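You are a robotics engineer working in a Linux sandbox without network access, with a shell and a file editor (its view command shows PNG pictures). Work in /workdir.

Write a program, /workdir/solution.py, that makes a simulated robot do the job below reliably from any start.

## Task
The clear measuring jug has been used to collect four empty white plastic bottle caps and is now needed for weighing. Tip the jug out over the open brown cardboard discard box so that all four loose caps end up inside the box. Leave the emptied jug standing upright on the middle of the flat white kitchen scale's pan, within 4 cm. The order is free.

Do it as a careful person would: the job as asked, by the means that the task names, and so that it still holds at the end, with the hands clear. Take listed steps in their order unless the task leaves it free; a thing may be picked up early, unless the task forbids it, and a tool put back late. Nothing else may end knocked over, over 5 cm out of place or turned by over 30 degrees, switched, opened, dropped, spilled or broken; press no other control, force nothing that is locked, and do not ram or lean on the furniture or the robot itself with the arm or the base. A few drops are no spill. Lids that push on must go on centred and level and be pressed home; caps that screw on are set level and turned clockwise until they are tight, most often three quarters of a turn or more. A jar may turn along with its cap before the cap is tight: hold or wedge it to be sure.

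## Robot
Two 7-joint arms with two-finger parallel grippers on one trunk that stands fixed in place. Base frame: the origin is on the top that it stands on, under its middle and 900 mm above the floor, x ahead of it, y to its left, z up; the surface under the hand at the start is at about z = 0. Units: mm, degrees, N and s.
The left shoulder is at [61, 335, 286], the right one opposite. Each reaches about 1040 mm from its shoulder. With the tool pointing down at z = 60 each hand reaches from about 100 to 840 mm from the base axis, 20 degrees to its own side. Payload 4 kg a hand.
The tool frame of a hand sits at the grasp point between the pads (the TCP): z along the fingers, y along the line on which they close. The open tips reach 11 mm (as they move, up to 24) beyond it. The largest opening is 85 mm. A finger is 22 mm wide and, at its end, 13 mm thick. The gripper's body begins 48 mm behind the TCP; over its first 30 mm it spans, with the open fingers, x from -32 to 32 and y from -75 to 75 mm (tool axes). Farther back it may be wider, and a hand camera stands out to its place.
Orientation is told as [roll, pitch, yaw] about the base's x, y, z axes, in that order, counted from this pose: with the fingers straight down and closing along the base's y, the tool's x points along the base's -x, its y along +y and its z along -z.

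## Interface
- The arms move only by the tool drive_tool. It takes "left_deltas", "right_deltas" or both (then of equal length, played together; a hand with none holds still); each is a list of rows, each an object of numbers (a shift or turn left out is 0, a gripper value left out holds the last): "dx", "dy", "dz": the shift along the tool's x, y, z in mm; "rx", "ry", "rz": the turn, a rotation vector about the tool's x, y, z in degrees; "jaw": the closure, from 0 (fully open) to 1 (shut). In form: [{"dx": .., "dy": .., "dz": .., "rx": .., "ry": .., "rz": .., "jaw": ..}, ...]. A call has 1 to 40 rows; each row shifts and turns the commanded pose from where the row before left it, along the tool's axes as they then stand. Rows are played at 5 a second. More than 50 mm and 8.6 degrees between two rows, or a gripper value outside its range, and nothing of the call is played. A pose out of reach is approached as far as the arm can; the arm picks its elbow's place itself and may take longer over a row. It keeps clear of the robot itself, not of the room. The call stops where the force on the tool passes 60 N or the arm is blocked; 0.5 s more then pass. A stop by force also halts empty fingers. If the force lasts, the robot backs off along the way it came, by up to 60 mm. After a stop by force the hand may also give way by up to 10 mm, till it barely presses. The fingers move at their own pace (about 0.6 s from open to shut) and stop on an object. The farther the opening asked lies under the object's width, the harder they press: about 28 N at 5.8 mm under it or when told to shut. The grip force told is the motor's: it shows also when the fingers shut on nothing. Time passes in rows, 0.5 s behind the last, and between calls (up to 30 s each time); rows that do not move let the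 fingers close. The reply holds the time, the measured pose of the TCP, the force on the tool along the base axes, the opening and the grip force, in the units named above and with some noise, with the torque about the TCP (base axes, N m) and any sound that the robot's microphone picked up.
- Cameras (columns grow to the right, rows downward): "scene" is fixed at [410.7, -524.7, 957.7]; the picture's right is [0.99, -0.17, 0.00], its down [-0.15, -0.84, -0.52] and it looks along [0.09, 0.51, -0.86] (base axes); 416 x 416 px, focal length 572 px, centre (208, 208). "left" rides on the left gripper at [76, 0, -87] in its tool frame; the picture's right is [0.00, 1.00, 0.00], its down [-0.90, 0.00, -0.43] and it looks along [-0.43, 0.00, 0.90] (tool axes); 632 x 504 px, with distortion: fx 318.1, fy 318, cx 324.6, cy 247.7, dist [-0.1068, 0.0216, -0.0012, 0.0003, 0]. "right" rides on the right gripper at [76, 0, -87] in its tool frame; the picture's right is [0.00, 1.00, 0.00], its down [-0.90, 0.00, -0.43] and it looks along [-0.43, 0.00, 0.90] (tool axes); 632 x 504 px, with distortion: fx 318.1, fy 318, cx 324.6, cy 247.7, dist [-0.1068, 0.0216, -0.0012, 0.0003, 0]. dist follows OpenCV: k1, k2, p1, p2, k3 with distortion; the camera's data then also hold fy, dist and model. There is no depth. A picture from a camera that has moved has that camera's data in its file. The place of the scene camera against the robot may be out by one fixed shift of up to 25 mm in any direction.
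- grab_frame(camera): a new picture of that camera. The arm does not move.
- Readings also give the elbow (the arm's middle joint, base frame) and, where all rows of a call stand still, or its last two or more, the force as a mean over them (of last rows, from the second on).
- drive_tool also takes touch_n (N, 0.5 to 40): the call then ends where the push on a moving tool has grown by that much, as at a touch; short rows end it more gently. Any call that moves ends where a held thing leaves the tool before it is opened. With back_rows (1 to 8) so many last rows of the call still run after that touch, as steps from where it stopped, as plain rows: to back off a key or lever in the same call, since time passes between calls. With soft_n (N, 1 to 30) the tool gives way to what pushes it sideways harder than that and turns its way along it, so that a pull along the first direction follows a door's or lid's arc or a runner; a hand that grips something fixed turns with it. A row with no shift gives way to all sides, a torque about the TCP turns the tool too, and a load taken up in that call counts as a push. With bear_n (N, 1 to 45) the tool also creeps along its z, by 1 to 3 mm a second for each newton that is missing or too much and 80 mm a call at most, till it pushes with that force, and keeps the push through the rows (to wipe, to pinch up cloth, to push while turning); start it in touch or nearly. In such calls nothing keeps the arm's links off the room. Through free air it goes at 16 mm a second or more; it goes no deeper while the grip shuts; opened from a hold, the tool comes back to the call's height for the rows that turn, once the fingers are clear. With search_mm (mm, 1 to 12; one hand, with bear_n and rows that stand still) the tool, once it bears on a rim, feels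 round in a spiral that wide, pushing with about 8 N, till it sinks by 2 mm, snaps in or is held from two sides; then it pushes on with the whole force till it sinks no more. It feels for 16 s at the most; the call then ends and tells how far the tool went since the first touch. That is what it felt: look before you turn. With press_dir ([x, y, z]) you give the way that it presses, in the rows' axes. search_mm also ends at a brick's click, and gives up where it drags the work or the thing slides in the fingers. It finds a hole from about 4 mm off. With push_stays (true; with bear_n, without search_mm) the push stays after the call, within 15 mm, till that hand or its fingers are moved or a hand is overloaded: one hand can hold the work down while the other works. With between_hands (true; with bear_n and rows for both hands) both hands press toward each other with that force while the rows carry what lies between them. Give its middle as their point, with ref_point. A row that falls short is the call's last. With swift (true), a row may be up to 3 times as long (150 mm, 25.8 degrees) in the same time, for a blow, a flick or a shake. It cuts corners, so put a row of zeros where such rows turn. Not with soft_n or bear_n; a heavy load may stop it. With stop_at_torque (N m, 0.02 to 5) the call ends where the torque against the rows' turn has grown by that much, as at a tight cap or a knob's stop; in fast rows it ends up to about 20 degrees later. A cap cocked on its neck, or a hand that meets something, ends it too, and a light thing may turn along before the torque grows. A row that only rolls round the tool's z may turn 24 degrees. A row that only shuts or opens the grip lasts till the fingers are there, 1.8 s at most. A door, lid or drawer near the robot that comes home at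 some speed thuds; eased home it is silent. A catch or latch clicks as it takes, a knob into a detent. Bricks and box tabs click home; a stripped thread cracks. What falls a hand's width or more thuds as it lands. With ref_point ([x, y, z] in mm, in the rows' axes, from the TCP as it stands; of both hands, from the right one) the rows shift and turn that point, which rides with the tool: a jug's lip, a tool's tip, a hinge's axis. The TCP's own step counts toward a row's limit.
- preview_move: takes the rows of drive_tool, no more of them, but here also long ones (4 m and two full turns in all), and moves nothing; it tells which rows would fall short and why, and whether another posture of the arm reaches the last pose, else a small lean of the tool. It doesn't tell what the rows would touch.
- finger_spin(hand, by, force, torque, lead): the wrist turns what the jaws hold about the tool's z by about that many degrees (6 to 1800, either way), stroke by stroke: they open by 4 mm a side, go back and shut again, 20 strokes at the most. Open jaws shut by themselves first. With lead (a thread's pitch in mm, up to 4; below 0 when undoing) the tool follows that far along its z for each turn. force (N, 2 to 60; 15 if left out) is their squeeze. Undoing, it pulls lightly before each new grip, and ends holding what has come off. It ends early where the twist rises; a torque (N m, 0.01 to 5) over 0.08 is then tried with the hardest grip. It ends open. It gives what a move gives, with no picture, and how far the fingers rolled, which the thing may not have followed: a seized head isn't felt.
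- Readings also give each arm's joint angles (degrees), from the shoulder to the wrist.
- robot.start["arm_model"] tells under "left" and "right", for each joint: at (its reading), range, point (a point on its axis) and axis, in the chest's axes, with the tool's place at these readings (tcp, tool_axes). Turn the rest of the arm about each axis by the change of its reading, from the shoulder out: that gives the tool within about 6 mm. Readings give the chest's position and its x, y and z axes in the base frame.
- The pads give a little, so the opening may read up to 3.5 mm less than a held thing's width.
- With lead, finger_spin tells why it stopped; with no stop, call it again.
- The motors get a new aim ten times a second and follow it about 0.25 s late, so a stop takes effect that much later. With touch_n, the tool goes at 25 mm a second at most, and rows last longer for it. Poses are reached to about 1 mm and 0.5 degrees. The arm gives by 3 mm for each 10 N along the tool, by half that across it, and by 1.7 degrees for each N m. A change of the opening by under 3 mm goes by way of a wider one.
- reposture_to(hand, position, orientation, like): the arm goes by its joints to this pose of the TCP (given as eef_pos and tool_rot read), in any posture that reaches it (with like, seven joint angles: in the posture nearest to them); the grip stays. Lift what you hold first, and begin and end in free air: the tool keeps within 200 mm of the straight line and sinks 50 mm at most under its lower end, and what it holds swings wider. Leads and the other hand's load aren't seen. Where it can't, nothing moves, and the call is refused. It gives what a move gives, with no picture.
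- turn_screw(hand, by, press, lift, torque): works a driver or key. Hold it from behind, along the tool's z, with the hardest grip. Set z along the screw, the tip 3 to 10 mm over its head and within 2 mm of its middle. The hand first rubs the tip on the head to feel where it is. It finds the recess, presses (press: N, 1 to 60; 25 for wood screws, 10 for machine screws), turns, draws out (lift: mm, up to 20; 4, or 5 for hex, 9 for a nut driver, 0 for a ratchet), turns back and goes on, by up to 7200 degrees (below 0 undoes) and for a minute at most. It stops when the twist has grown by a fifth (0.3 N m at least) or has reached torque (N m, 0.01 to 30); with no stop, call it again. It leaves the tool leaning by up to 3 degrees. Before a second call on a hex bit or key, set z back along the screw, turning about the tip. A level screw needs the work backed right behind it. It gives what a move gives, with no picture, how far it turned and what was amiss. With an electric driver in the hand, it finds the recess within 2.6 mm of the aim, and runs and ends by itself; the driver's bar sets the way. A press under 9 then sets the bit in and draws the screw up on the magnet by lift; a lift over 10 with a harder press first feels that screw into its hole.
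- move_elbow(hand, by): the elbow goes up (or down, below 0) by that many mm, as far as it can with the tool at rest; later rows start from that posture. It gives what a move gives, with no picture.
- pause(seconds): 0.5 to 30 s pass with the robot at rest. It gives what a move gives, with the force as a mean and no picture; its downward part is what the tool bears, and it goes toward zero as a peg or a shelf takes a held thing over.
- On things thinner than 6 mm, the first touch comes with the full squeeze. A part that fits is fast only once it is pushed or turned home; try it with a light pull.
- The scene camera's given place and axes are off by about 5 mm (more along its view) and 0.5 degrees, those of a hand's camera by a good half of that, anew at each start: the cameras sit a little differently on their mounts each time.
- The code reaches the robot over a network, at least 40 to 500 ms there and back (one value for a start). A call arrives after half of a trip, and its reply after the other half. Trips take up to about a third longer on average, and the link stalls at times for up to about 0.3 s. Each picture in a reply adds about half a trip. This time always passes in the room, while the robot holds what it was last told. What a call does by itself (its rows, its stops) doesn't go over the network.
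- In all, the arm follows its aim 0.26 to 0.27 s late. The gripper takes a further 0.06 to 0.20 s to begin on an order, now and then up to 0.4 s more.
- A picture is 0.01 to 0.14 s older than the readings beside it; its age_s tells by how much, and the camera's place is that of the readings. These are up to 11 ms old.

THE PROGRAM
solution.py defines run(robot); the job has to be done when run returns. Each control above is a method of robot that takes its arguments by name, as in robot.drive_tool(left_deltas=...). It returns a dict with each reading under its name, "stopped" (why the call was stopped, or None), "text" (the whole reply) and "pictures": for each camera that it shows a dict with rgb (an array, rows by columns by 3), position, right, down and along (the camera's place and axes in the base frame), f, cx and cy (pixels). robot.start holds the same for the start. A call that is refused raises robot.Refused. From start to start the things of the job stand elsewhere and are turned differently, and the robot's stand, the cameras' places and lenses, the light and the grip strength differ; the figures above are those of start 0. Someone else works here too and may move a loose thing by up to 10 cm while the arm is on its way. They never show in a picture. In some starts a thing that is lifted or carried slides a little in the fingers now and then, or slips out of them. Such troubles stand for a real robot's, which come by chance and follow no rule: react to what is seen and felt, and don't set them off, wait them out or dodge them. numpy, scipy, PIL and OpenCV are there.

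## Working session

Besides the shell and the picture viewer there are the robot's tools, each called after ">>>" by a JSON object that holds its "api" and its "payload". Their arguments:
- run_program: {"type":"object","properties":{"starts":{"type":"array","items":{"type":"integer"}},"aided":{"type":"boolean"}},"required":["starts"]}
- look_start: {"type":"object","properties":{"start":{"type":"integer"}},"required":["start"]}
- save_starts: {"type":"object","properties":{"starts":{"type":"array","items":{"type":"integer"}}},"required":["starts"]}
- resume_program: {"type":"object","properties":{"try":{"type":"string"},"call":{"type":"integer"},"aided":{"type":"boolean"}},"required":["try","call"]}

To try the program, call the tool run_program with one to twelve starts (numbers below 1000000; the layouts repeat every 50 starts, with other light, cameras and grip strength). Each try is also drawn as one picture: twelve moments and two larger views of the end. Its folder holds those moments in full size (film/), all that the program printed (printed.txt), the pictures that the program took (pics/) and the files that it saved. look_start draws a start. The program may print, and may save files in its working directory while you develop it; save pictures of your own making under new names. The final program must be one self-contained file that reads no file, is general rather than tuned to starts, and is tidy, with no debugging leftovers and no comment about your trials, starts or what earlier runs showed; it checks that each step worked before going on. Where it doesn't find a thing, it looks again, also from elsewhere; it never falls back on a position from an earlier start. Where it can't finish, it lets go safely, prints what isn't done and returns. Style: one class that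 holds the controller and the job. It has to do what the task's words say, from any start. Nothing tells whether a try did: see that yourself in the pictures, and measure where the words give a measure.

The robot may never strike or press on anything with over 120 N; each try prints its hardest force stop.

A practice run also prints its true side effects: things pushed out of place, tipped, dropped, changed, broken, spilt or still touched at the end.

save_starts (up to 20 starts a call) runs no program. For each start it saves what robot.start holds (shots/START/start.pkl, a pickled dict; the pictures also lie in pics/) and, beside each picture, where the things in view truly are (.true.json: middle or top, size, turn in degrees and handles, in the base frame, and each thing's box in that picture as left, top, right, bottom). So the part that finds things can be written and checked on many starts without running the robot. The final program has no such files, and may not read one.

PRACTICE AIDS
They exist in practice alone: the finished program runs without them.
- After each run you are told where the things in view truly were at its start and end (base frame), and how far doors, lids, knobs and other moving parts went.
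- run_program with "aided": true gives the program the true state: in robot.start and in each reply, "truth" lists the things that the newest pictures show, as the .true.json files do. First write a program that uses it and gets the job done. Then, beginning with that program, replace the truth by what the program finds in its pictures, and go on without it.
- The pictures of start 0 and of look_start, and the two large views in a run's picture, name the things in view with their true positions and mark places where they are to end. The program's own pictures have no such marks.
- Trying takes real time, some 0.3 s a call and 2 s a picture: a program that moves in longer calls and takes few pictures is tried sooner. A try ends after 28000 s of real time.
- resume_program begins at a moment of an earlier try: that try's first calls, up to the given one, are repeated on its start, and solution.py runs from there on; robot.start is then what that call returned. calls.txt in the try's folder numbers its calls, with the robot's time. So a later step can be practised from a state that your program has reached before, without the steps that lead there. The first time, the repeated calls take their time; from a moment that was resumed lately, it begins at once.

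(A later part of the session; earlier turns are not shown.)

>>> {"api": "run_program", "payload": {"starts": [1124,1239,31030,32031,33032,34033,35034,36035,37036,38037,39038,40039]}}

```text
start 1124: the program ran to its end; ended at 79 s after 41 calls; force stops 0; side effects: none; picture: runs/020_start1124/film.png
truly, at the start (base frame, mm): measuring jug middle [485.0, -65.0, 73.0], turned 180.0 degrees; delivery carton middle [466.0, 179.0, 75.0], turned 81.0 degrees; kitchen scale pan top [498.0, -255.0, 18.0], turned -90.0 degrees; bottle cap middle [519.0, -45.0, 12.0], turned -89.0 degrees; bottle cap middle [519.0, -85.0, 12.0], turned -92.0 degrees; bottle cap middle [480.0, -45.0, 12.0], turned -92.0 degrees; bottle cap middle [480.0, -85.0, 12.0], turned -89.0 degrees; bottle cap middle [494.0, -403.0, 190.0], turned -93.0 degrees; bottle cap middle [565.0, -397.0, 190.0], turned -90.0 degrees; bottle cap middle [492.0, -502.0, 190.0], turned -92.0 degrees; bottle cap middle [638.0, -406.0, 190.0], turned -88.0 degrees; green tea bottle middle [494.0, -403.0, 97.0], turned -93.0 degrees; bottle cap middle [565.0, -504.0, 190.0], turned -89.0 degrees; kitchen scale tare button middle [394.0, -310.0, 19.0], slid to -0.0 (shut 0.0, open 2.0); green tea bottle middle [565.0, -397.0, 97.0], turned -90.0 degrees; kitchen scale middle [480.0, -255.0, 9.0], turned -90.0 degrees
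truly, at the end (base frame, mm): measuring jug middle [516.0, -253.0, 91.0], turned 1.0 degrees; delivery carton middle [466.0, 179.0, 75.0], turned 81.0 degrees; kitchen scale pan top [498.0, -255.0, 18.0], turned -90.0 degrees; bottle cap middle [496.0, 172.0, 22.0], turned -170.0 degrees; bottle cap middle [463.0, 192.0, 14.0], turned 89.0 degrees; bottle cap middle [430.0, 85.0, 23.0], turned -3.0 degrees; bottle cap middle [463.0, 87.0, 14.0], turned -63.0 degrees; bottle cap middle [494.0, -403.0, 190.0], turned -93.0 degrees; bottle cap middle [565.0, -397.0, 190.0], turned -90.0 degrees; bottle cap middle [638.0, -406.0, 190.0], turned -88.0 degrees; kitchen scale middle [480.0, -255.0, 9.0], turned -90.0 degrees; green tea bottle middle [494.0, -403.0, 97.0], turned -93.0 degrees; green tea bottle middle [565.0, -397.0, 97.0], turned -90.0 degrees; kitchen scale tare button middle [394.0, -310.0, 19.0], slid to -0.0 (shut 0.0, open 2.0); green tea bottle middle [638.0, -406.0, 97.0], turned -88.0 degrees; green tea bottle middle [492.0, -502.0, 97.0], turned -92.0 degrees
truly, parts that move: kitchen scale tare button slides from 0 (shut) to 2 (open) mm: -0 at the start, -0 to -0 on the way, -0 at the end; green power key slides from 0 (shut) to 4 (open) mm: -0 at the start, -0 to -0 on the way, -0 at the end; clear ticket flap turns from 0 (shut) to 105 (open) degrees: -0 at the start, -0 to -0 on the way, -0 at the end
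Done: the four caps are in the box and the empty jug stands on the scale.

start 1239: the program ran to its end; ended at 78 s after 41 calls; force stops 0; side effects: none; picture: runs/020_start1239/film.png
truly, at the start (base frame, mm): measuring jug middle [485.0, -65.0, 73.0], turned 180.0 degrees; delivery carton middle [501.0, 139.0, 75.0], turned 169.0 degrees; kitchen scale pan top [498.0, -255.0, 18.0], turned -90.0 degrees; bottle cap middle [519.0, -45.0, 12.0], turned -89.0 degrees; bottle cap middle [519.0, -85.0, 12.0], turned -92.0 degrees; bottle cap middle [480.0, -46.0, 12.0], turned -92.0 degrees; bottle cap middle [480.0, -85.0, 12.0], turned -89.0 degrees; bottle cap middle [494.0, -403.0, 190.0], turned -93.0 degrees; bottle cap middle [495.0, 425.0, 196.0], turned -80.0 degrees; bottle cap middle [574.0, 428.0, 196.0], turned -110.0 degrees; bottle cap middle [492.0, -502.0, 190.0], turned -92.0 degrees; clear ticket flap middle [283.0, 45.0, -3.0], turned to -0.0 degrees (shut 0.0, open 105.0); kitchen scale tare button middle [394.0, -310.0, 19.0], slid to -0.0 (shut 0.0, open 2.0); green tea bottle middle [494.0, -403.0, 97.0], turned -93.0 degrees; bottle cap middle [490.0, 512.0, 196.0], turned -95.0 degrees; price ticket middle [320.0, 27.0, -25.0], turned -90.0 degrees
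truly, at the end (base frame, mm): measuring jug middle [507.0, -253.0, 91.0], turned 6.0 degrees; delivery carton middle [501.0, 139.0, 75.0], turned 169.0 degrees; kitchen scale pan top [498.0, -255.0, 18.0], turned -90.0 degrees; bottle cap middle [501.0, 75.0, 23.0], turned 2.0 degrees; bottle cap middle [530.0, 73.0, 14.0], turned -5.0 degrees; bottle cap middle [403.0, 151.0, 25.0], turned -40.0 degrees; bottle cap middle [564.0, 91.0, 14.0], turned 118.0 degrees; bottle cap middle [494.0, -403.0, 190.0], turned -93.0 degrees; bottle cap middle [565.0, -397.0, 190.0], turned -90.0 degrees; bottle cap middle [638.0, -406.0, 190.0], turned -88.0 degrees; kitchen scale middle [480.0, -255.0, 9.0], turned -90.0 degrees; green tea bottle middle [494.0, -403.0, 97.0], turned -93.0 degrees; green tea bottle middle [565.0, -397.0, 97.0], turned -90.0 degrees; kitchen scale tare button middle [394.0, -310.0, 19.0], slid to -0.0 (shut 0.0, open 2.0); green tea bottle middle [638.0, -406.0, 97.0], turned -88.0 degrees; green power key middle [395.0, 596.0, 320.0], slid to -0.0 (shut 0.0, open 4.0)
truly, parts that move: clear ticket flap turns from 0 (shut) to 105 (open) degrees: -0 at the start, -0 to -0 on the way, -0 at the end; kitchen scale tare button slides from 0 (shut) to 2 (open) mm: -0 at the start, -0 to -0 on the way, -0 at the end; green power key slides from 0 (shut) to 4 (open) mm: -0 at the start, -0 to -0 on the way, -0 at the end
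Done: the four caps are in the box and the empty jug stands on the scale.

start 31030: the program ran to its end; ended at 86 s after 41 calls; force stops 0; side effects: none; picture: runs/020_start31030/film.png
truly, at the start (base frame, mm): measuring jug middle [343.0, 72.0, 73.0], turned 3.0 degrees; delivery carton middle [377.0, 296.0, 75.0], turned 4.0 degrees; kitchen scale pan top [398.0, -155.0, 18.0], turned -90.0 degrees; bottle cap middle [310.0, 50.0, 12.0], turned 95.0 degrees; bottle cap middle [308.0, 89.0, 12.0], turned 91.0 degrees; bottle cap middle [349.0, 53.0, 12.0], turned 91.0 degrees; bottle cap middle [346.0, 92.0, 12.0], turned 94.0 degrees; bottle cap middle [395.0, 525.0, 196.0], turned -80.0 degrees; bottle cap middle [474.0, 528.0, 196.0], turned -110.0 degrees; bottle cap middle [465.0, -297.0, 190.0], turned -90.0 degrees; bottle cap middle [394.0, -303.0, 190.0], turned -93.0 degrees; bottle cap middle [554.0, 532.0, 196.0], turned -60.0 degrees; bottle cap middle [538.0, -306.0, 190.0], turned -88.0 degrees; bottle cap middle [390.0, 612.0, 196.0], turned -95.0 degrees; bottle cap middle [470.0, 615.0, 196.0], turned -75.0 degrees; mint water bottle middle [395.0, 525.0, 101.0], turned -80.0 degrees
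truly, at the end (base frame, mm): measuring jug middle [382.0, -155.0, 91.0], turned -176.0 degrees; delivery carton middle [377.0, 296.0, 75.0], turned 4.0 degrees; kitchen scale pan top [398.0, -155.0, 18.0], turned -90.0 degrees; bottle cap middle [380.0, 238.0, 14.0], turned 47.0 degrees; bottle cap middle [427.0, 279.0, 14.0], turned 83.0 degrees; bottle cap middle [374.0, 277.0, 14.0], turned -35.0 degrees; bottle cap middle [369.0, 237.0, 31.0], turned 92.0 degrees; bottle cap middle [394.0, -303.0, 190.0], turned -93.0 degrees; bottle cap middle [465.0, -297.0, 190.0], turned -90.0 degrees; bottle cap middle [538.0, -306.0, 190.0], turned -88.0 degrees; kitchen scale middle [380.0, -155.0, 9.0], turned -90.0 degrees; green tea bottle middle [394.0, -303.0, 97.0], turned -93.0 degrees; green tea bottle middle [465.0, -297.0, 97.0], turned -90.0 degrees; bottle cap middle [392.0, -402.0, 190.0], turned -92.0 degrees; kitchen scale tare button middle [294.0, -210.0, 19.0], slid to -0.0 (shut 0.0, open 2.0); bottle cap middle [465.0, -404.0, 190.0], turned -89.0 degrees
truly, parts that move: clear ticket flap turns from 0 (shut) to 105 (open) degrees: -0 at the start, -0 to -0 on the way, -0 at the end; kitchen scale tare button slides from 0 (shut) to 2 (open) mm: -0 at the start, -0 to -0 on the way, -0 at the end
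Done: the four caps are in the box and the empty jug stands on the scale.

start 32031: the program ran to its end; ended at 70 s after 41 calls; force stops 0; side effects: none; picture: runs/020_start32031/film.png
truly, at the start (base frame, mm): measuring jug middle [482.0, 49.0, 73.0], turned -164.0 degrees; delivery carton middle [489.0, 306.0, 75.0], turned -80.0 degrees; kitchen scale pan top [448.0, -155.0, 18.0], turned -90.0 degrees; bottle cap middle [509.0, 77.0, 12.0], turned -72.0 degrees; bottle cap middle [520.0, 40.0, 12.0], turned -75.0 degrees; bottle cap middle [472.0, 66.0, 12.0], turned -75.0 degrees; bottle cap middle [483.0, 29.0, 12.0], turned -73.0 degrees; bottle cap middle [444.0, -303.0, 190.0], turned -93.0 degrees; bottle cap middle [515.0, -297.0, 190.0], turned -90.0 degrees; bottle cap middle [588.0, -306.0, 190.0], turned -88.0 degrees; bottle cap middle [442.0, -402.0, 190.0], turned -92.0 degrees; green tea bottle middle [444.0, -303.0, 97.0], turned -93.0 degrees; kitchen scale middle [430.0, -155.0, 9.0], turned -90.0 degrees; kitchen scale tare button middle [344.0, -210.0, 19.0], slid to -0.0 (shut 0.0, open 2.0); green tea bottle middle [515.0, -297.0, 97.0], turned -90.0 degrees; bottle cap middle [515.0, -404.0, 190.0], turned -89.0 degrees
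truly, at the end (base frame, mm): measuring jug middle [459.0, -153.0, 91.0], turned 12.0 degrees; delivery carton middle [489.0, 306.0, 75.0], turned -80.0 degrees; kitchen scale pan top [448.0, -155.0, 18.0], turned -90.0 degrees; bottle cap middle [527.0, 257.0, 14.0], turned -7.0 degrees; bottle cap middle [510.0, 415.0, 25.0], turned -124.0 degrees; bottle cap middle [549.0, 217.0, 14.0], turned -146.0 degrees; bottle cap middle [449.0, 260.0, 14.0], turned 141.0 degrees; bottle cap middle [444.0, -303.0, 190.0], turned -93.0 degrees; bottle cap middle [515.0, -297.0, 190.0], turned -90.0 degrees; bottle cap middle [588.0, -306.0, 190.0], turned -88.0 degrees; kitchen scale middle [430.0, -155.0, 9.0], turned -90.0 degrees; green tea bottle middle [444.0, -303.0, 97.0], turned -93.0 degrees; green tea bottle middle [515.0, -297.0, 97.0], turned -90.0 degrees; kitchen scale tare button middle [344.0, -210.0, 19.0], slid to -0.0 (shut 0.0, open 2.0); green tea bottle middle [588.0, -306.0, 97.0], turned -88.0 degrees; green tea bottle middle [442.0, -402.0, 97.0], turned -92.0 degrees
truly, parts that move: kitchen scale tare button slides from 0 (shut) to 2 (open) mm: -0 at the start, -0 to -0 on the way, -0 at the end; clear ticket flap turns from 0 (shut) to 105 (open) degrees: -0 at the start, -0 to -0 on the way, -0 at the end
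Done: the four caps are in the box and the empty jug stands on the scale.

start 33032: the program ran to its end; ended at 74 s after 41 calls; force stops 0; side effects: none; picture: runs/020_start33032/film.png
truly, at the start (base frame, mm): measuring jug middle [609.0, 27.0, 73.0], turned 1.0 degrees; delivery carton middle [508.0, 257.0, 75.0], turned -85.0 degrees; kitchen scale pan top [498.0, -155.0, 18.0], turned -90.0 degrees; bottle cap middle [575.0, 7.0, 12.0], turned 92.0 degrees; bottle cap middle [574.0, 46.0, 12.0], turned 89.0 degrees; bottle cap middle [614.0, 8.0, 12.0], turned 89.0 degrees; bottle cap middle [613.0, 47.0, 12.0], turned 92.0 degrees; bottle cap middle [494.0, -303.0, 190.0], turned -93.0 degrees; bottle cap middle [565.0, -297.0, 190.0], turned -90.0 degrees; bottle cap middle [492.0, -402.0, 190.0], turned -92.0 degrees; clear ticket flap middle [283.0, 145.0, -3.0], turned to -0.0 degrees (shut 0.0, open 105.0); bottle cap middle [495.0, 525.0, 196.0], turned -80.0 degrees; bottle cap middle [638.0, -306.0, 190.0], turned -88.0 degrees; price ticket middle [320.0, 127.0, -25.0], turned -90.0 degrees; green tea bottle middle [494.0, -303.0, 97.0], turned -93.0 degrees; bottle cap middle [565.0, -404.0, 190.0], turned -89.0 degrees
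truly, at the end (base frame, mm): measuring jug middle [481.0, -149.0, 91.0], turned 175.0 degrees; delivery carton middle [508.0, 257.0, 75.0], turned -85.0 degrees; kitchen scale pan top [498.0, -155.0, 18.0], turned -90.0 degrees; bottle cap middle [578.0, 161.0, 25.0], turned 5.0 degrees; bottle cap middle [497.0, 158.0, 25.0], turned -104.0 degrees; bottle cap middle [534.0, 160.0, 25.0], turned 98.0 degrees; bottle cap middle [452.0, 242.0, 25.0], turned 61.0 degrees; bottle cap middle [494.0, -303.0, 190.0], turned -93.0 degrees; bottle cap middle [565.0, -297.0, 190.0], turned -90.0 degrees; bottle cap middle [638.0, -306.0, 190.0], turned -88.0 degrees; kitchen scale middle [480.0, -155.0, 9.0], turned -90.0 degrees; green tea bottle middle [494.0, -303.0, 97.0], turned -93.0 degrees; green tea bottle middle [565.0, -297.0, 97.0], turned -90.0 degrees; kitchen scale tare button middle [394.0, -210.0, 19.0], slid to -0.0 (shut 0.0, open 2.0); green tea bottle middle [638.0, -306.0, 97.0], turned -88.0 degrees; price ticket middle [320.0, -138.0, -25.0], turned -90.0 degrees
truly, parts that move: clear ticket flap turns from 0 (shut) to 105 (open) degrees: -0 at the start, -0 to -0 on the way, -0 at the end; green power key slides from 0 (shut) to 4 (open) mm: -0 at the start, -0 to -0 on the way, -0 at the end; kitchen scale tare button slides from 0 (shut) to 2 (open) mm: -0 at the start, -0 to -0 on the way, -0 at the end
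Done: the four caps are in the box and the empty jug stands on the scale.

start 34033: the program ran to its end; ended at 71 s after 41 calls; force stops 0; side effects: none; picture: runs/020_start34033/film.png
truly, at the start (base frame, mm): measuring jug middle [418.0, -54.0, 73.0], turned 171.0 degrees; delivery carton middle [506.0, 167.0, 75.0], turned 173.0 degrees; kitchen scale pan top [498.0, -255.0, 18.0], turned -90.0 degrees; bottle cap middle [454.0, -40.0, 12.0], turned -98.0 degrees; bottle cap middle [448.0, -78.0, 12.0], turned -101.0 degrees; bottle cap middle [416.0, -34.0, 12.0], turned -101.0 degrees; bottle cap middle [410.0, -72.0, 12.0], turned -98.0 degrees; bottle cap middle [494.0, -403.0, 190.0], turned -93.0 degrees; bottle cap middle [565.0, -397.0, 190.0], turned -90.0 degrees; kitchen scale tare button middle [394.0, -310.0, 19.0], slid to -0.0 (shut 0.0, open 2.0); kitchen scale middle [480.0, -255.0, 9.0], turned -90.0 degrees; bottle cap middle [492.0, -502.0, 190.0], turned -92.0 degrees; green tea bottle middle [494.0, -403.0, 97.0], turned -93.0 degrees; bottle cap middle [495.0, 425.0, 196.0], turned -80.0 degrees; price ticket middle [320.0, -238.0, -25.0], turned -90.0 degrees; bottle cap middle [638.0, -406.0, 190.0], turned -88.0 degrees
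truly, at the end (base frame, mm): measuring jug middle [519.0, -261.0, 91.0], turned -15.0 degrees; delivery carton middle [506.0, 167.0, 75.0], turned 173.0 degrees; kitchen scale pan top [498.0, -255.0, 18.0], turned -90.0 degrees; bottle cap middle [420.0, 145.0, 14.0], turned -80.0 degrees; bottle cap middle [515.0, 102.0, 25.0], turned 129.0 degrees; bottle cap middle [453.0, 177.0, 14.0], turned -83.0 degrees; bottle cap middle [517.0, 141.0, 14.0], turned 49.0 degrees; bottle cap middle [494.0, -403.0, 190.0], turned -93.0 degrees; bottle cap middle [565.0, -397.0, 190.0], turned -90.0 degrees; bottle cap middle [638.0, -406.0, 190.0], turned -88.0 degrees; kitchen scale middle [480.0, -255.0, 9.0], turned -90.0 degrees; green tea bottle middle [494.0, -403.0, 97.0], turned -93.0 degrees; green tea bottle middle [565.0, -397.0, 97.0], turned -90.0 degrees; kitchen scale tare button middle [394.0, -310.0, 19.0], slid to -0.0 (shut 0.0, open 2.0); green tea bottle middle [638.0, -406.0, 97.0], turned -88.0 degrees; green power key middle [395.0, 596.0, 320.0], slid to -0.0 (shut 0.0, open 4.0)
truly, parts that move: kitchen scale tare button slides from 0 (shut) to 2 (open) mm: -0 at the start, -0 to -0 on the way, -0 at the end; green power key slides from 0 (shut) to 4 (open) mm: -0 at the start, -0 to -0 on the way, -0 at the end; clear ticket flap turns from 0 (shut) to 105 (open) degrees: -0 at the start, -0 to -0 on the way, -0 at the end
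Done: the four caps are in the box and the empty jug stands on the scale.

start 35034: the program ran to its end; ended at 74 s after 41 calls; force stops 0; side effects: none; picture: runs/020_start35034/film.png
truly, at the start (base frame, mm): measuring jug middle [392.0, -1.0, 73.0], turned 169.0 degrees; delivery carton middle [427.0, 241.0, 75.0], turned -86.0 degrees; kitchen scale pan top [398.0, -205.0, 18.0], turned -90.0 degrees; bottle cap middle [429.0, 12.0, 12.0], turned -99.0 degrees; bottle cap middle [422.0, -27.0, 12.0], turned -102.0 degrees; bottle cap middle [390.0, 19.0, 12.0], turned -102.0 degrees; bottle cap middle [383.0, -20.0, 12.0], turned -100.0 degrees; bottle cap middle [394.0, -353.0, 190.0], turned -93.0 degrees; bottle cap middle [465.0, -347.0, 190.0], turned -90.0 degrees; bottle cap middle [538.0, -356.0, 190.0], turned -88.0 degrees; bottle cap middle [395.0, 475.0, 196.0], turned -80.0 degrees; bottle cap middle [392.0, -452.0, 190.0], turned -92.0 degrees; bottle cap middle [465.0, -454.0, 190.0], turned -89.0 degrees; bottle cap middle [474.0, 478.0, 196.0], turned -110.0 degrees; green tea bottle middle [394.0, -353.0, 97.0], turned -93.0 degrees; green tea bottle middle [465.0, -347.0, 97.0], turned -90.0 degrees
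truly, at the end (base frame, mm): measuring jug middle [410.0, -205.0, 91.0], turned -16.0 degrees; delivery carton middle [427.0, 241.0, 75.0], turned -86.0 degrees; kitchen scale pan top [398.0, -205.0, 18.0], turned -90.0 degrees; bottle cap middle [452.0, 274.0, 14.0], turned 151.0 degrees; bottle cap middle [404.0, 140.0, 14.0], turned -96.0 degrees; bottle cap middle [483.0, 249.0, 14.0], turned 175.0 degrees; bottle cap middle [390.0, 218.0, 14.0], turned -44.0 degrees; bottle cap middle [394.0, -353.0, 190.0], turned -93.0 degrees; bottle cap middle [465.0, -347.0, 190.0], turned -90.0 degrees; bottle cap middle [538.0, -356.0, 190.0], turned -88.0 degrees; kitchen scale middle [380.0, -205.0, 9.0], turned -90.0 degrees; green tea bottle middle [394.0, -353.0, 97.0], turned -93.0 degrees; green tea bottle middle [465.0, -347.0, 97.0], turned -90.0 degrees; kitchen scale tare button middle [294.0, -260.0, 19.0], slid to -0.0 (shut 0.0, open 2.0); green tea bottle middle [538.0, -356.0, 97.0], turned -88.0 degrees; green power key middle [295.0, 646.0, 320.0], slid to -0.0 (shut 0.0, open 4.0)
truly, parts that move: green power key slides from 0 (shut) to 4 (open) mm: -0 at the start, -0 to -0 on the way, -0 at the end; kitchen scale tare button slides from 0 (shut) to 2 (open) mm: -0 at the start, -0 to -0 on the way, -0 at the end; clear ticket flap turns from 0 (shut) to 105 (open) degrees: -0 at the start, -0 to -0 on the way, -0 at the end
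Done: the four caps are in the box and the empty jug stands on the scale.

start 36035: the program ran to its end; ended at 77 s after 41 calls; force stops 0; side effects: none; picture: runs/020_start36035/film.png
truly, at the start (base frame, mm): measuring jug middle [558.0, -3.0, 73.0], turned -175.0 degrees; delivery carton middle [521.0, 202.0, 75.0], turned -7.0 degrees; kitchen scale pan top [498.0, -205.0, 18.0], turned -90.0 degrees; bottle cap middle [591.0, 19.0, 12.0], turned -84.0 degrees; bottle cap middle [594.0, -20.0, 12.0], turned -87.0 degrees; bottle cap middle [552.0, 16.0, 12.0], turned -87.0 degrees; bottle cap middle [555.0, -23.0, 12.0], turned -84.0 degrees; bottle cap middle [494.0, -353.0, 190.0], turned -93.0 degrees; bottle cap middle [492.0, -452.0, 190.0], turned -92.0 degrees; kitchen scale tare button middle [394.0, -260.0, 19.0], slid to -0.0 (shut 0.0, open 2.0); green tea bottle middle [494.0, -353.0, 97.0], turned -93.0 degrees; bottle cap middle [495.0, 475.0, 196.0], turned -80.0 degrees; bottle cap middle [638.0, -356.0, 190.0], turned -88.0 degrees; kitchen scale middle [480.0, -205.0, 9.0], turned -90.0 degrees; bottle cap middle [565.0, -454.0, 190.0], turned -89.0 degrees; price ticket middle [320.0, -188.0, -25.0], turned -90.0 degrees
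truly, at the end (base frame, mm): measuring jug middle [513.0, -200.0, 91.0], turned 6.0 degrees; delivery carton middle [521.0, 202.0, 75.0], turned -7.0 degrees; kitchen scale pan top [498.0, -205.0, 18.0], turned -90.0 degrees; bottle cap middle [436.0, 178.0, 14.0], turned 58.0 degrees; bottle cap middle [484.0, 226.0, 14.0], turned -97.0 degrees; bottle cap middle [570.0, 212.0, 14.0], turned 14.0 degrees; bottle cap middle [544.0, 155.0, 14.0], turned 32.0 degrees; bottle cap middle [494.0, -353.0, 190.0], turned -93.0 degrees; bottle cap middle [565.0, -347.0, 190.0], turned -90.0 degrees; bottle cap middle [638.0, -356.0, 190.0], turned -88.0 degrees; kitchen scale middle [480.0, -205.0, 9.0], turned -90.0 degrees; green tea bottle middle [494.0, -353.0, 97.0], turned -93.0 degrees; green tea bottle middle [565.0, -347.0, 97.0], turned -90.0 degrees; kitchen scale tare button middle [394.0, -260.0, 19.0], slid to -0.0 (shut 0.0, open 2.0); green tea bottle middle [638.0, -356.0, 97.0], turned -88.0 degrees; green tea bottle middle [492.0, -452.0, 97.0], turned -92.0 degrees
truly, parts that move: kitchen scale tare button slides from 0 (shut) to 2 (open) mm: -0 at the start, -0 to -0 on the way, -0 at the end; green power key slides from 0 (shut) to 4 (open) mm: -0 at the start, -0 to -0 on the way, -0 at the end; clear ticket flap turns from 0 (shut) to 105 (open) degrees: -0 at the start, -0 to -0 on the way, -0 at the end
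Done: the four caps are in the box and the empty jug stands on the scale.

start 37036: the program ran to its end; ended at 74 s after 41 calls; force stops 0; side effects: none; picture: runs/020_start37036/film.png
truly, at the start (base frame, mm): measuring jug middle [491.0, 5.0, 73.0], turned -2.0 degrees; delivery carton middle [463.0, 258.0, 75.0], turned -96.0 degrees; kitchen scale pan top [498.0, -205.0, 18.0], turned -90.0 degrees; bottle cap middle [456.0, -13.0, 12.0], turned 89.0 degrees; bottle cap middle [457.0, 26.0, 12.0], turned 86.0 degrees; bottle cap middle [495.0, -14.0, 12.0], turned 86.0 degrees; bottle cap middle [496.0, 25.0, 12.0], turned 89.0 degrees; bottle cap middle [494.0, -353.0, 190.0], turned -93.0 degrees; bottle cap middle [565.0, -347.0, 190.0], turned -90.0 degrees; bottle cap middle [495.0, 475.0, 196.0], turned -80.0 degrees; clear ticket flap middle [283.0, 95.0, -3.0], turned to -0.0 degrees (shut 0.0, open 105.0); bottle cap middle [492.0, -452.0, 190.0], turned -92.0 degrees; bottle cap middle [574.0, 478.0, 196.0], turned -110.0 degrees; price ticket middle [320.0, 77.0, -25.0], turned -90.0 degrees; kitchen scale tare button middle [394.0, -260.0, 19.0], slid to -0.0 (shut 0.0, open 2.0); green tea bottle middle [494.0, -353.0, 97.0], turned -93.0 degrees
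truly, at the end (base frame, mm): measuring jug middle [487.0, -207.0, 91.0], turned 178.0 degrees; delivery carton middle [463.0, 258.0, 75.0], turned -96.0 degrees; kitchen scale pan top [498.0, -205.0, 18.0], turned -90.0 degrees; bottle cap middle [393.0, 156.0, 25.0], turned 172.0 degrees; bottle cap middle [481.0, 209.0, 31.0], turned 103.0 degrees; bottle cap middle [488.0, 215.0, 14.0], turned 8.0 degrees; bottle cap middle [416.0, 194.0, 14.0], turned -34.0 degrees; bottle cap middle [494.0, -353.0, 190.0], turned -93.0 degrees; bottle cap middle [565.0, -347.0, 190.0], turned -90.0 degrees; bottle cap middle [638.0, -356.0, 190.0], turned -88.0 degrees; kitchen scale middle [480.0, -205.0, 9.0], turned -90.0 degrees; green tea bottle middle [494.0, -353.0, 97.0], turned -93.0 degrees; green tea bottle middle [565.0, -347.0, 97.0], turned -90.0 degrees; kitchen scale tare button middle [394.0, -260.0, 19.0], slid to -0.0 (shut 0.0, open 2.0); green tea bottle middle [638.0, -356.0, 97.0], turned -88.0 degrees; green tea bottle middle [492.0, -452.0, 97.0], turned -92.0 degrees
truly, parts that move: clear ticket flap turns from 0 (shut) to 105 (open) degrees: -0 at the start, -0 to -0 on the way, -0 at the end; kitchen scale tare button slides from 0 (shut) to 2 (open) mm: -0 at the start, -0 to -0 on the way, -0 at the end; green power key slides from 0 (shut) to 4 (open) mm: -0 at the start, -0 to -0 on the way, -0 at the end
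Done: the four caps are in the box and the empty jug stands on the scale.

start 38037: the program ran to its end; ended at 191 s after 106 calls; force stops 0; side effects: none; picture: runs/020_start38037/film.png
truly, at the start (base frame, mm): measuring jug middle [516.0, -46.0, 73.0], turned -156.0 degrees; delivery carton middle [475.0, 211.0, 75.0], turned -95.0 degrees; kitchen scale pan top [448.0, -255.0, 18.0], turned -90.0 degrees; bottle cap middle [539.0, -14.0, 12.0], turned -65.0 degrees; bottle cap middle [555.0, -50.0, 12.0], turned -68.0 degrees; bottle cap middle [503.0, -30.0, 12.0], turned -68.0 degrees; bottle cap middle [519.0, -66.0, 12.0], turned -65.0 degrees; bottle cap middle [444.0, -403.0, 190.0], turned -93.0 degrees; bottle cap middle [515.0, -397.0, 190.0], turned -90.0 degrees; bottle cap middle [445.0, 425.0, 196.0], turned -80.0 degrees; kitchen scale middle [430.0, -255.0, 9.0], turned -90.0 degrees; bottle cap middle [588.0, -406.0, 190.0], turned -88.0 degrees; kitchen scale tare button middle [344.0, -310.0, 19.0], slid to -0.0 (shut 0.0, open 2.0); bottle cap middle [524.0, 428.0, 196.0], turned -110.0 degrees; green tea bottle middle [444.0, -403.0, 97.0], turned -93.0 degrees; bottle cap middle [442.0, -502.0, 190.0], turned -92.0 degrees
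truly, at the end (base frame, mm): measuring jug middle [465.0, -244.0, 91.0], turned 29.0 degrees; delivery carton middle [475.0, 211.0, 75.0], turned -95.0 degrees; kitchen scale pan top [448.0, -255.0, 18.0], turned -90.0 degrees; bottle cap middle [530.0, 158.0, 14.0], turned 178.0 degrees; bottle cap middle [514.0, 109.0, 26.0], turned -47.0 degrees; bottle cap middle [459.0, 189.0, 14.0], turned 169.0 degrees; bottle cap middle [444.0, 114.0, 25.0], turned 84.0 degrees; bottle cap middle [444.0, -403.0, 190.0], turned -93.0 degrees; bottle cap middle [515.0, -397.0, 190.0], turned -90.0 degrees; bottle cap middle [588.0, -406.0, 190.0], turned -88.0 degrees; kitchen scale middle [430.0, -255.0, 9.0], turned -90.0 degrees; green tea bottle middle [444.0, -403.0, 97.0], turned -93.0 degrees; green tea bottle middle [515.0, -397.0, 97.0], turned -90.0 degrees; kitchen scale tare button middle [344.0, -310.0, 19.0], slid to -0.0 (shut 0.0, open 2.0); green tea bottle middle [588.0, -406.0, 97.0], turned -88.0 degrees; green power key middle [345.0, 596.0, 320.0], slid to -0.0 (shut 0.0, open 4.0)
truly, parts that move: kitchen scale tare button slides from 0 (shut) to 2 (open) mm: -0 at the start, -0 to -0 on the way, -0 at the end; green power key slides from 0 (shut) to 4 (open) mm: -0 at the start, -0 to -0 on the way, -0 at the end; clear ticket flap turns from 0 (shut) to 105 (open) degrees: -0 at the start, -0 to -0 on the way, -0 at the end
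Setback: only 3 caps show in the box
Setback: a cap is still in the jug
Done: the four caps are in the box and the empty jug stands on the scale.

start 39038: the program ran to its end; ended at 75 s after 41 calls; force stops 0; side effects: none; picture: runs/020_start39038/film.png
truly, at the start (base frame, mm): measuring jug middle [435.0, -15.0, 73.0], turned 180.0 degrees; delivery carton middle [417.0, 181.0, 75.0], turned -174.0 degrees; kitchen scale pan top [448.0, -205.0, 18.0], turned -90.0 degrees; bottle cap middle [469.0, 5.0, 12.0], turned -89.0 degrees; bottle cap middle [469.0, -35.0, 12.0], turned -92.0 degrees; bottle cap middle [430.0, 4.0, 12.0], turned -92.0 degrees; bottle cap middle [430.0, -35.0, 12.0], turned -89.0 degrees; bottle cap middle [444.0, -353.0, 190.0], turned -93.0 degrees; bottle cap middle [515.0, -347.0, 190.0], turned -90.0 degrees; bottle cap middle [442.0, -452.0, 190.0], turned -92.0 degrees; green tea bottle middle [444.0, -353.0, 97.0], turned -93.0 degrees; kitchen scale tare button middle [344.0, -260.0, 19.0], slid to -0.0 (shut 0.0, open 2.0); bottle cap middle [445.0, 475.0, 196.0], turned -80.0 degrees; kitchen scale middle [430.0, -205.0, 9.0], turned -90.0 degrees; bottle cap middle [515.0, -454.0, 190.0], turned -89.0 degrees; green tea bottle middle [515.0, -347.0, 97.0], turned -90.0 degrees
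truly, at the end (base frame, mm): measuring jug middle [459.0, -210.0, 91.0], turned -7.0 degrees; delivery carton middle [417.0, 181.0, 75.0], turned -174.0 degrees; kitchen scale pan top [448.0, -205.0, 18.0], turned -90.0 degrees; bottle cap middle [525.0, 119.0, 25.0], turned 1.0 degrees; bottle cap middle [363.0, 128.0, 14.0], turned 161.0 degrees; bottle cap middle [515.0, 226.0, 14.0], turned -39.0 degrees; bottle cap middle [423.0, 165.0, 14.0], turned 93.0 degrees; bottle cap middle [444.0, -353.0, 190.0], turned -93.0 degrees; bottle cap middle [515.0, -347.0, 190.0], turned -90.0 degrees; bottle cap middle [588.0, -356.0, 190.0], turned -88.0 degrees; kitchen scale middle [430.0, -205.0, 9.0], turned -90.0 degrees; green tea bottle middle [444.0, -353.0, 97.0], turned -93.0 degrees; green tea bottle middle [515.0, -347.0, 97.0], turned -90.0 degrees; kitchen scale tare button middle [344.0, -260.0, 19.0], slid to -0.0 (shut 0.0, open 2.0); green tea bottle middle [588.0, -356.0, 97.0], turned -88.0 degrees; green power key middle [345.0, 646.0, 320.0], slid to -0.0 (shut 0.0, open 4.0)
truly, parts that move: kitchen scale tare button slides from 0 (shut) to 2 (open) mm: -0 at the start, -0 to -0 on the way, -0 at the end; green power key slides from 0 (shut) to 4 (open) mm: -0 at the start, -0 to -0 on the way, -0 at the end; clear ticket flap turns from 0 (shut) to 105 (open) degrees: -0 at the start, -0 to -0 on the way, -0 at the end
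Done: the four caps are in the box and the empty jug stands on the scale.

start 40039: the program ran to its end; ended at 71 s after 43 calls; force stops 0; side effects: none; picture: runs/020_start40039/film.png
truly, at the start (base frame, mm): measuring jug middle [485.0, -65.0, 73.0], turned 180.0 degrees; delivery carton middle [501.0, 139.0, 75.0], turned 169.0 degrees; kitchen scale pan top [498.0, -255.0, 18.0], turned -90.0 degrees; bottle cap middle [519.0, -45.0, 12.0], turned -89.0 degrees; bottle cap middle [519.0, -85.0, 12.0], turned -92.0 degrees; bottle cap middle [480.0, -46.0, 12.0], turned -92.0 degrees; bottle cap middle [480.0, -85.0, 12.0], turned -89.0 degrees; bottle cap middle [495.0, 425.0, 196.0], turned -80.0 degrees; bottle cap middle [494.0, -403.0, 190.0], turned -93.0 degrees; bottle cap middle [565.0, -397.0, 190.0], turned -90.0 degrees; bottle cap middle [574.0, 428.0, 196.0], turned -110.0 degrees; clear ticket flap middle [283.0, 45.0, -3.0], turned to -0.0 degrees (shut 0.0, open 105.0)
truly, at the end (base frame, mm): measuring jug middle [507.0, -256.0, 91.0], turned 1.0 degrees; delivery carton middle [501.0, 139.0, 75.0], turned 169.0 degrees; kitchen scale pan top [498.0, -255.0, 18.0], turned -90.0 degrees; bottle cap middle [502.0, 97.0, 14.0], turned 53.0 degrees; bottle cap middle [476.0, 67.0, 25.0], turned 169.0 degrees; bottle cap middle [430.0, 211.0, 14.0], turned -153.0 degrees; bottle cap middle [474.0, 104.0, 25.0], turned 68.0 degrees; bottle cap middle [494.0, -403.0, 190.0], turned -93.0 degrees; bottle cap middle [565.0, -397.0, 190.0], turned -90.0 degrees; bottle cap middle [638.0, -406.0, 190.0], turned -88.0 degrees; kitchen scale middle [480.0, -255.0, 9.0], turned -90.0 degrees; green tea bottle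 middle [494.0, -403.0, 97.0], turned -93.0 degrees; green tea bottle middle [565.0, -397.0, 97.0], turned -90.0 degrees; kitchen scale tare button middle [394.0, -310.0, 19.0], slid to -0.0 (shut 0.0, open 2.0); green tea bottle middle [638.0, -406.0, 97.0], turned -88.0 degrees; green tea bottle middle [492.0, -502.0, 97.0], turned -92.0 degrees
truly, parts that move: clear ticket flap turns from 0 (shut) to 105 (open) degrees: -0 at the start, -0 to -0 on the way, -0 at the end; green power key slides from 0 (shut) to 4 (open) mm: -0 at the start, -0 to -0 on the way, -0 at the end; kitchen scale tare button slides from 0 (shut) to 2 (open) mm: -0 at the start, -0 to -0 on the way, -0 at the end
Done: the four caps are in the box and the empty jug stands on the scale.
```

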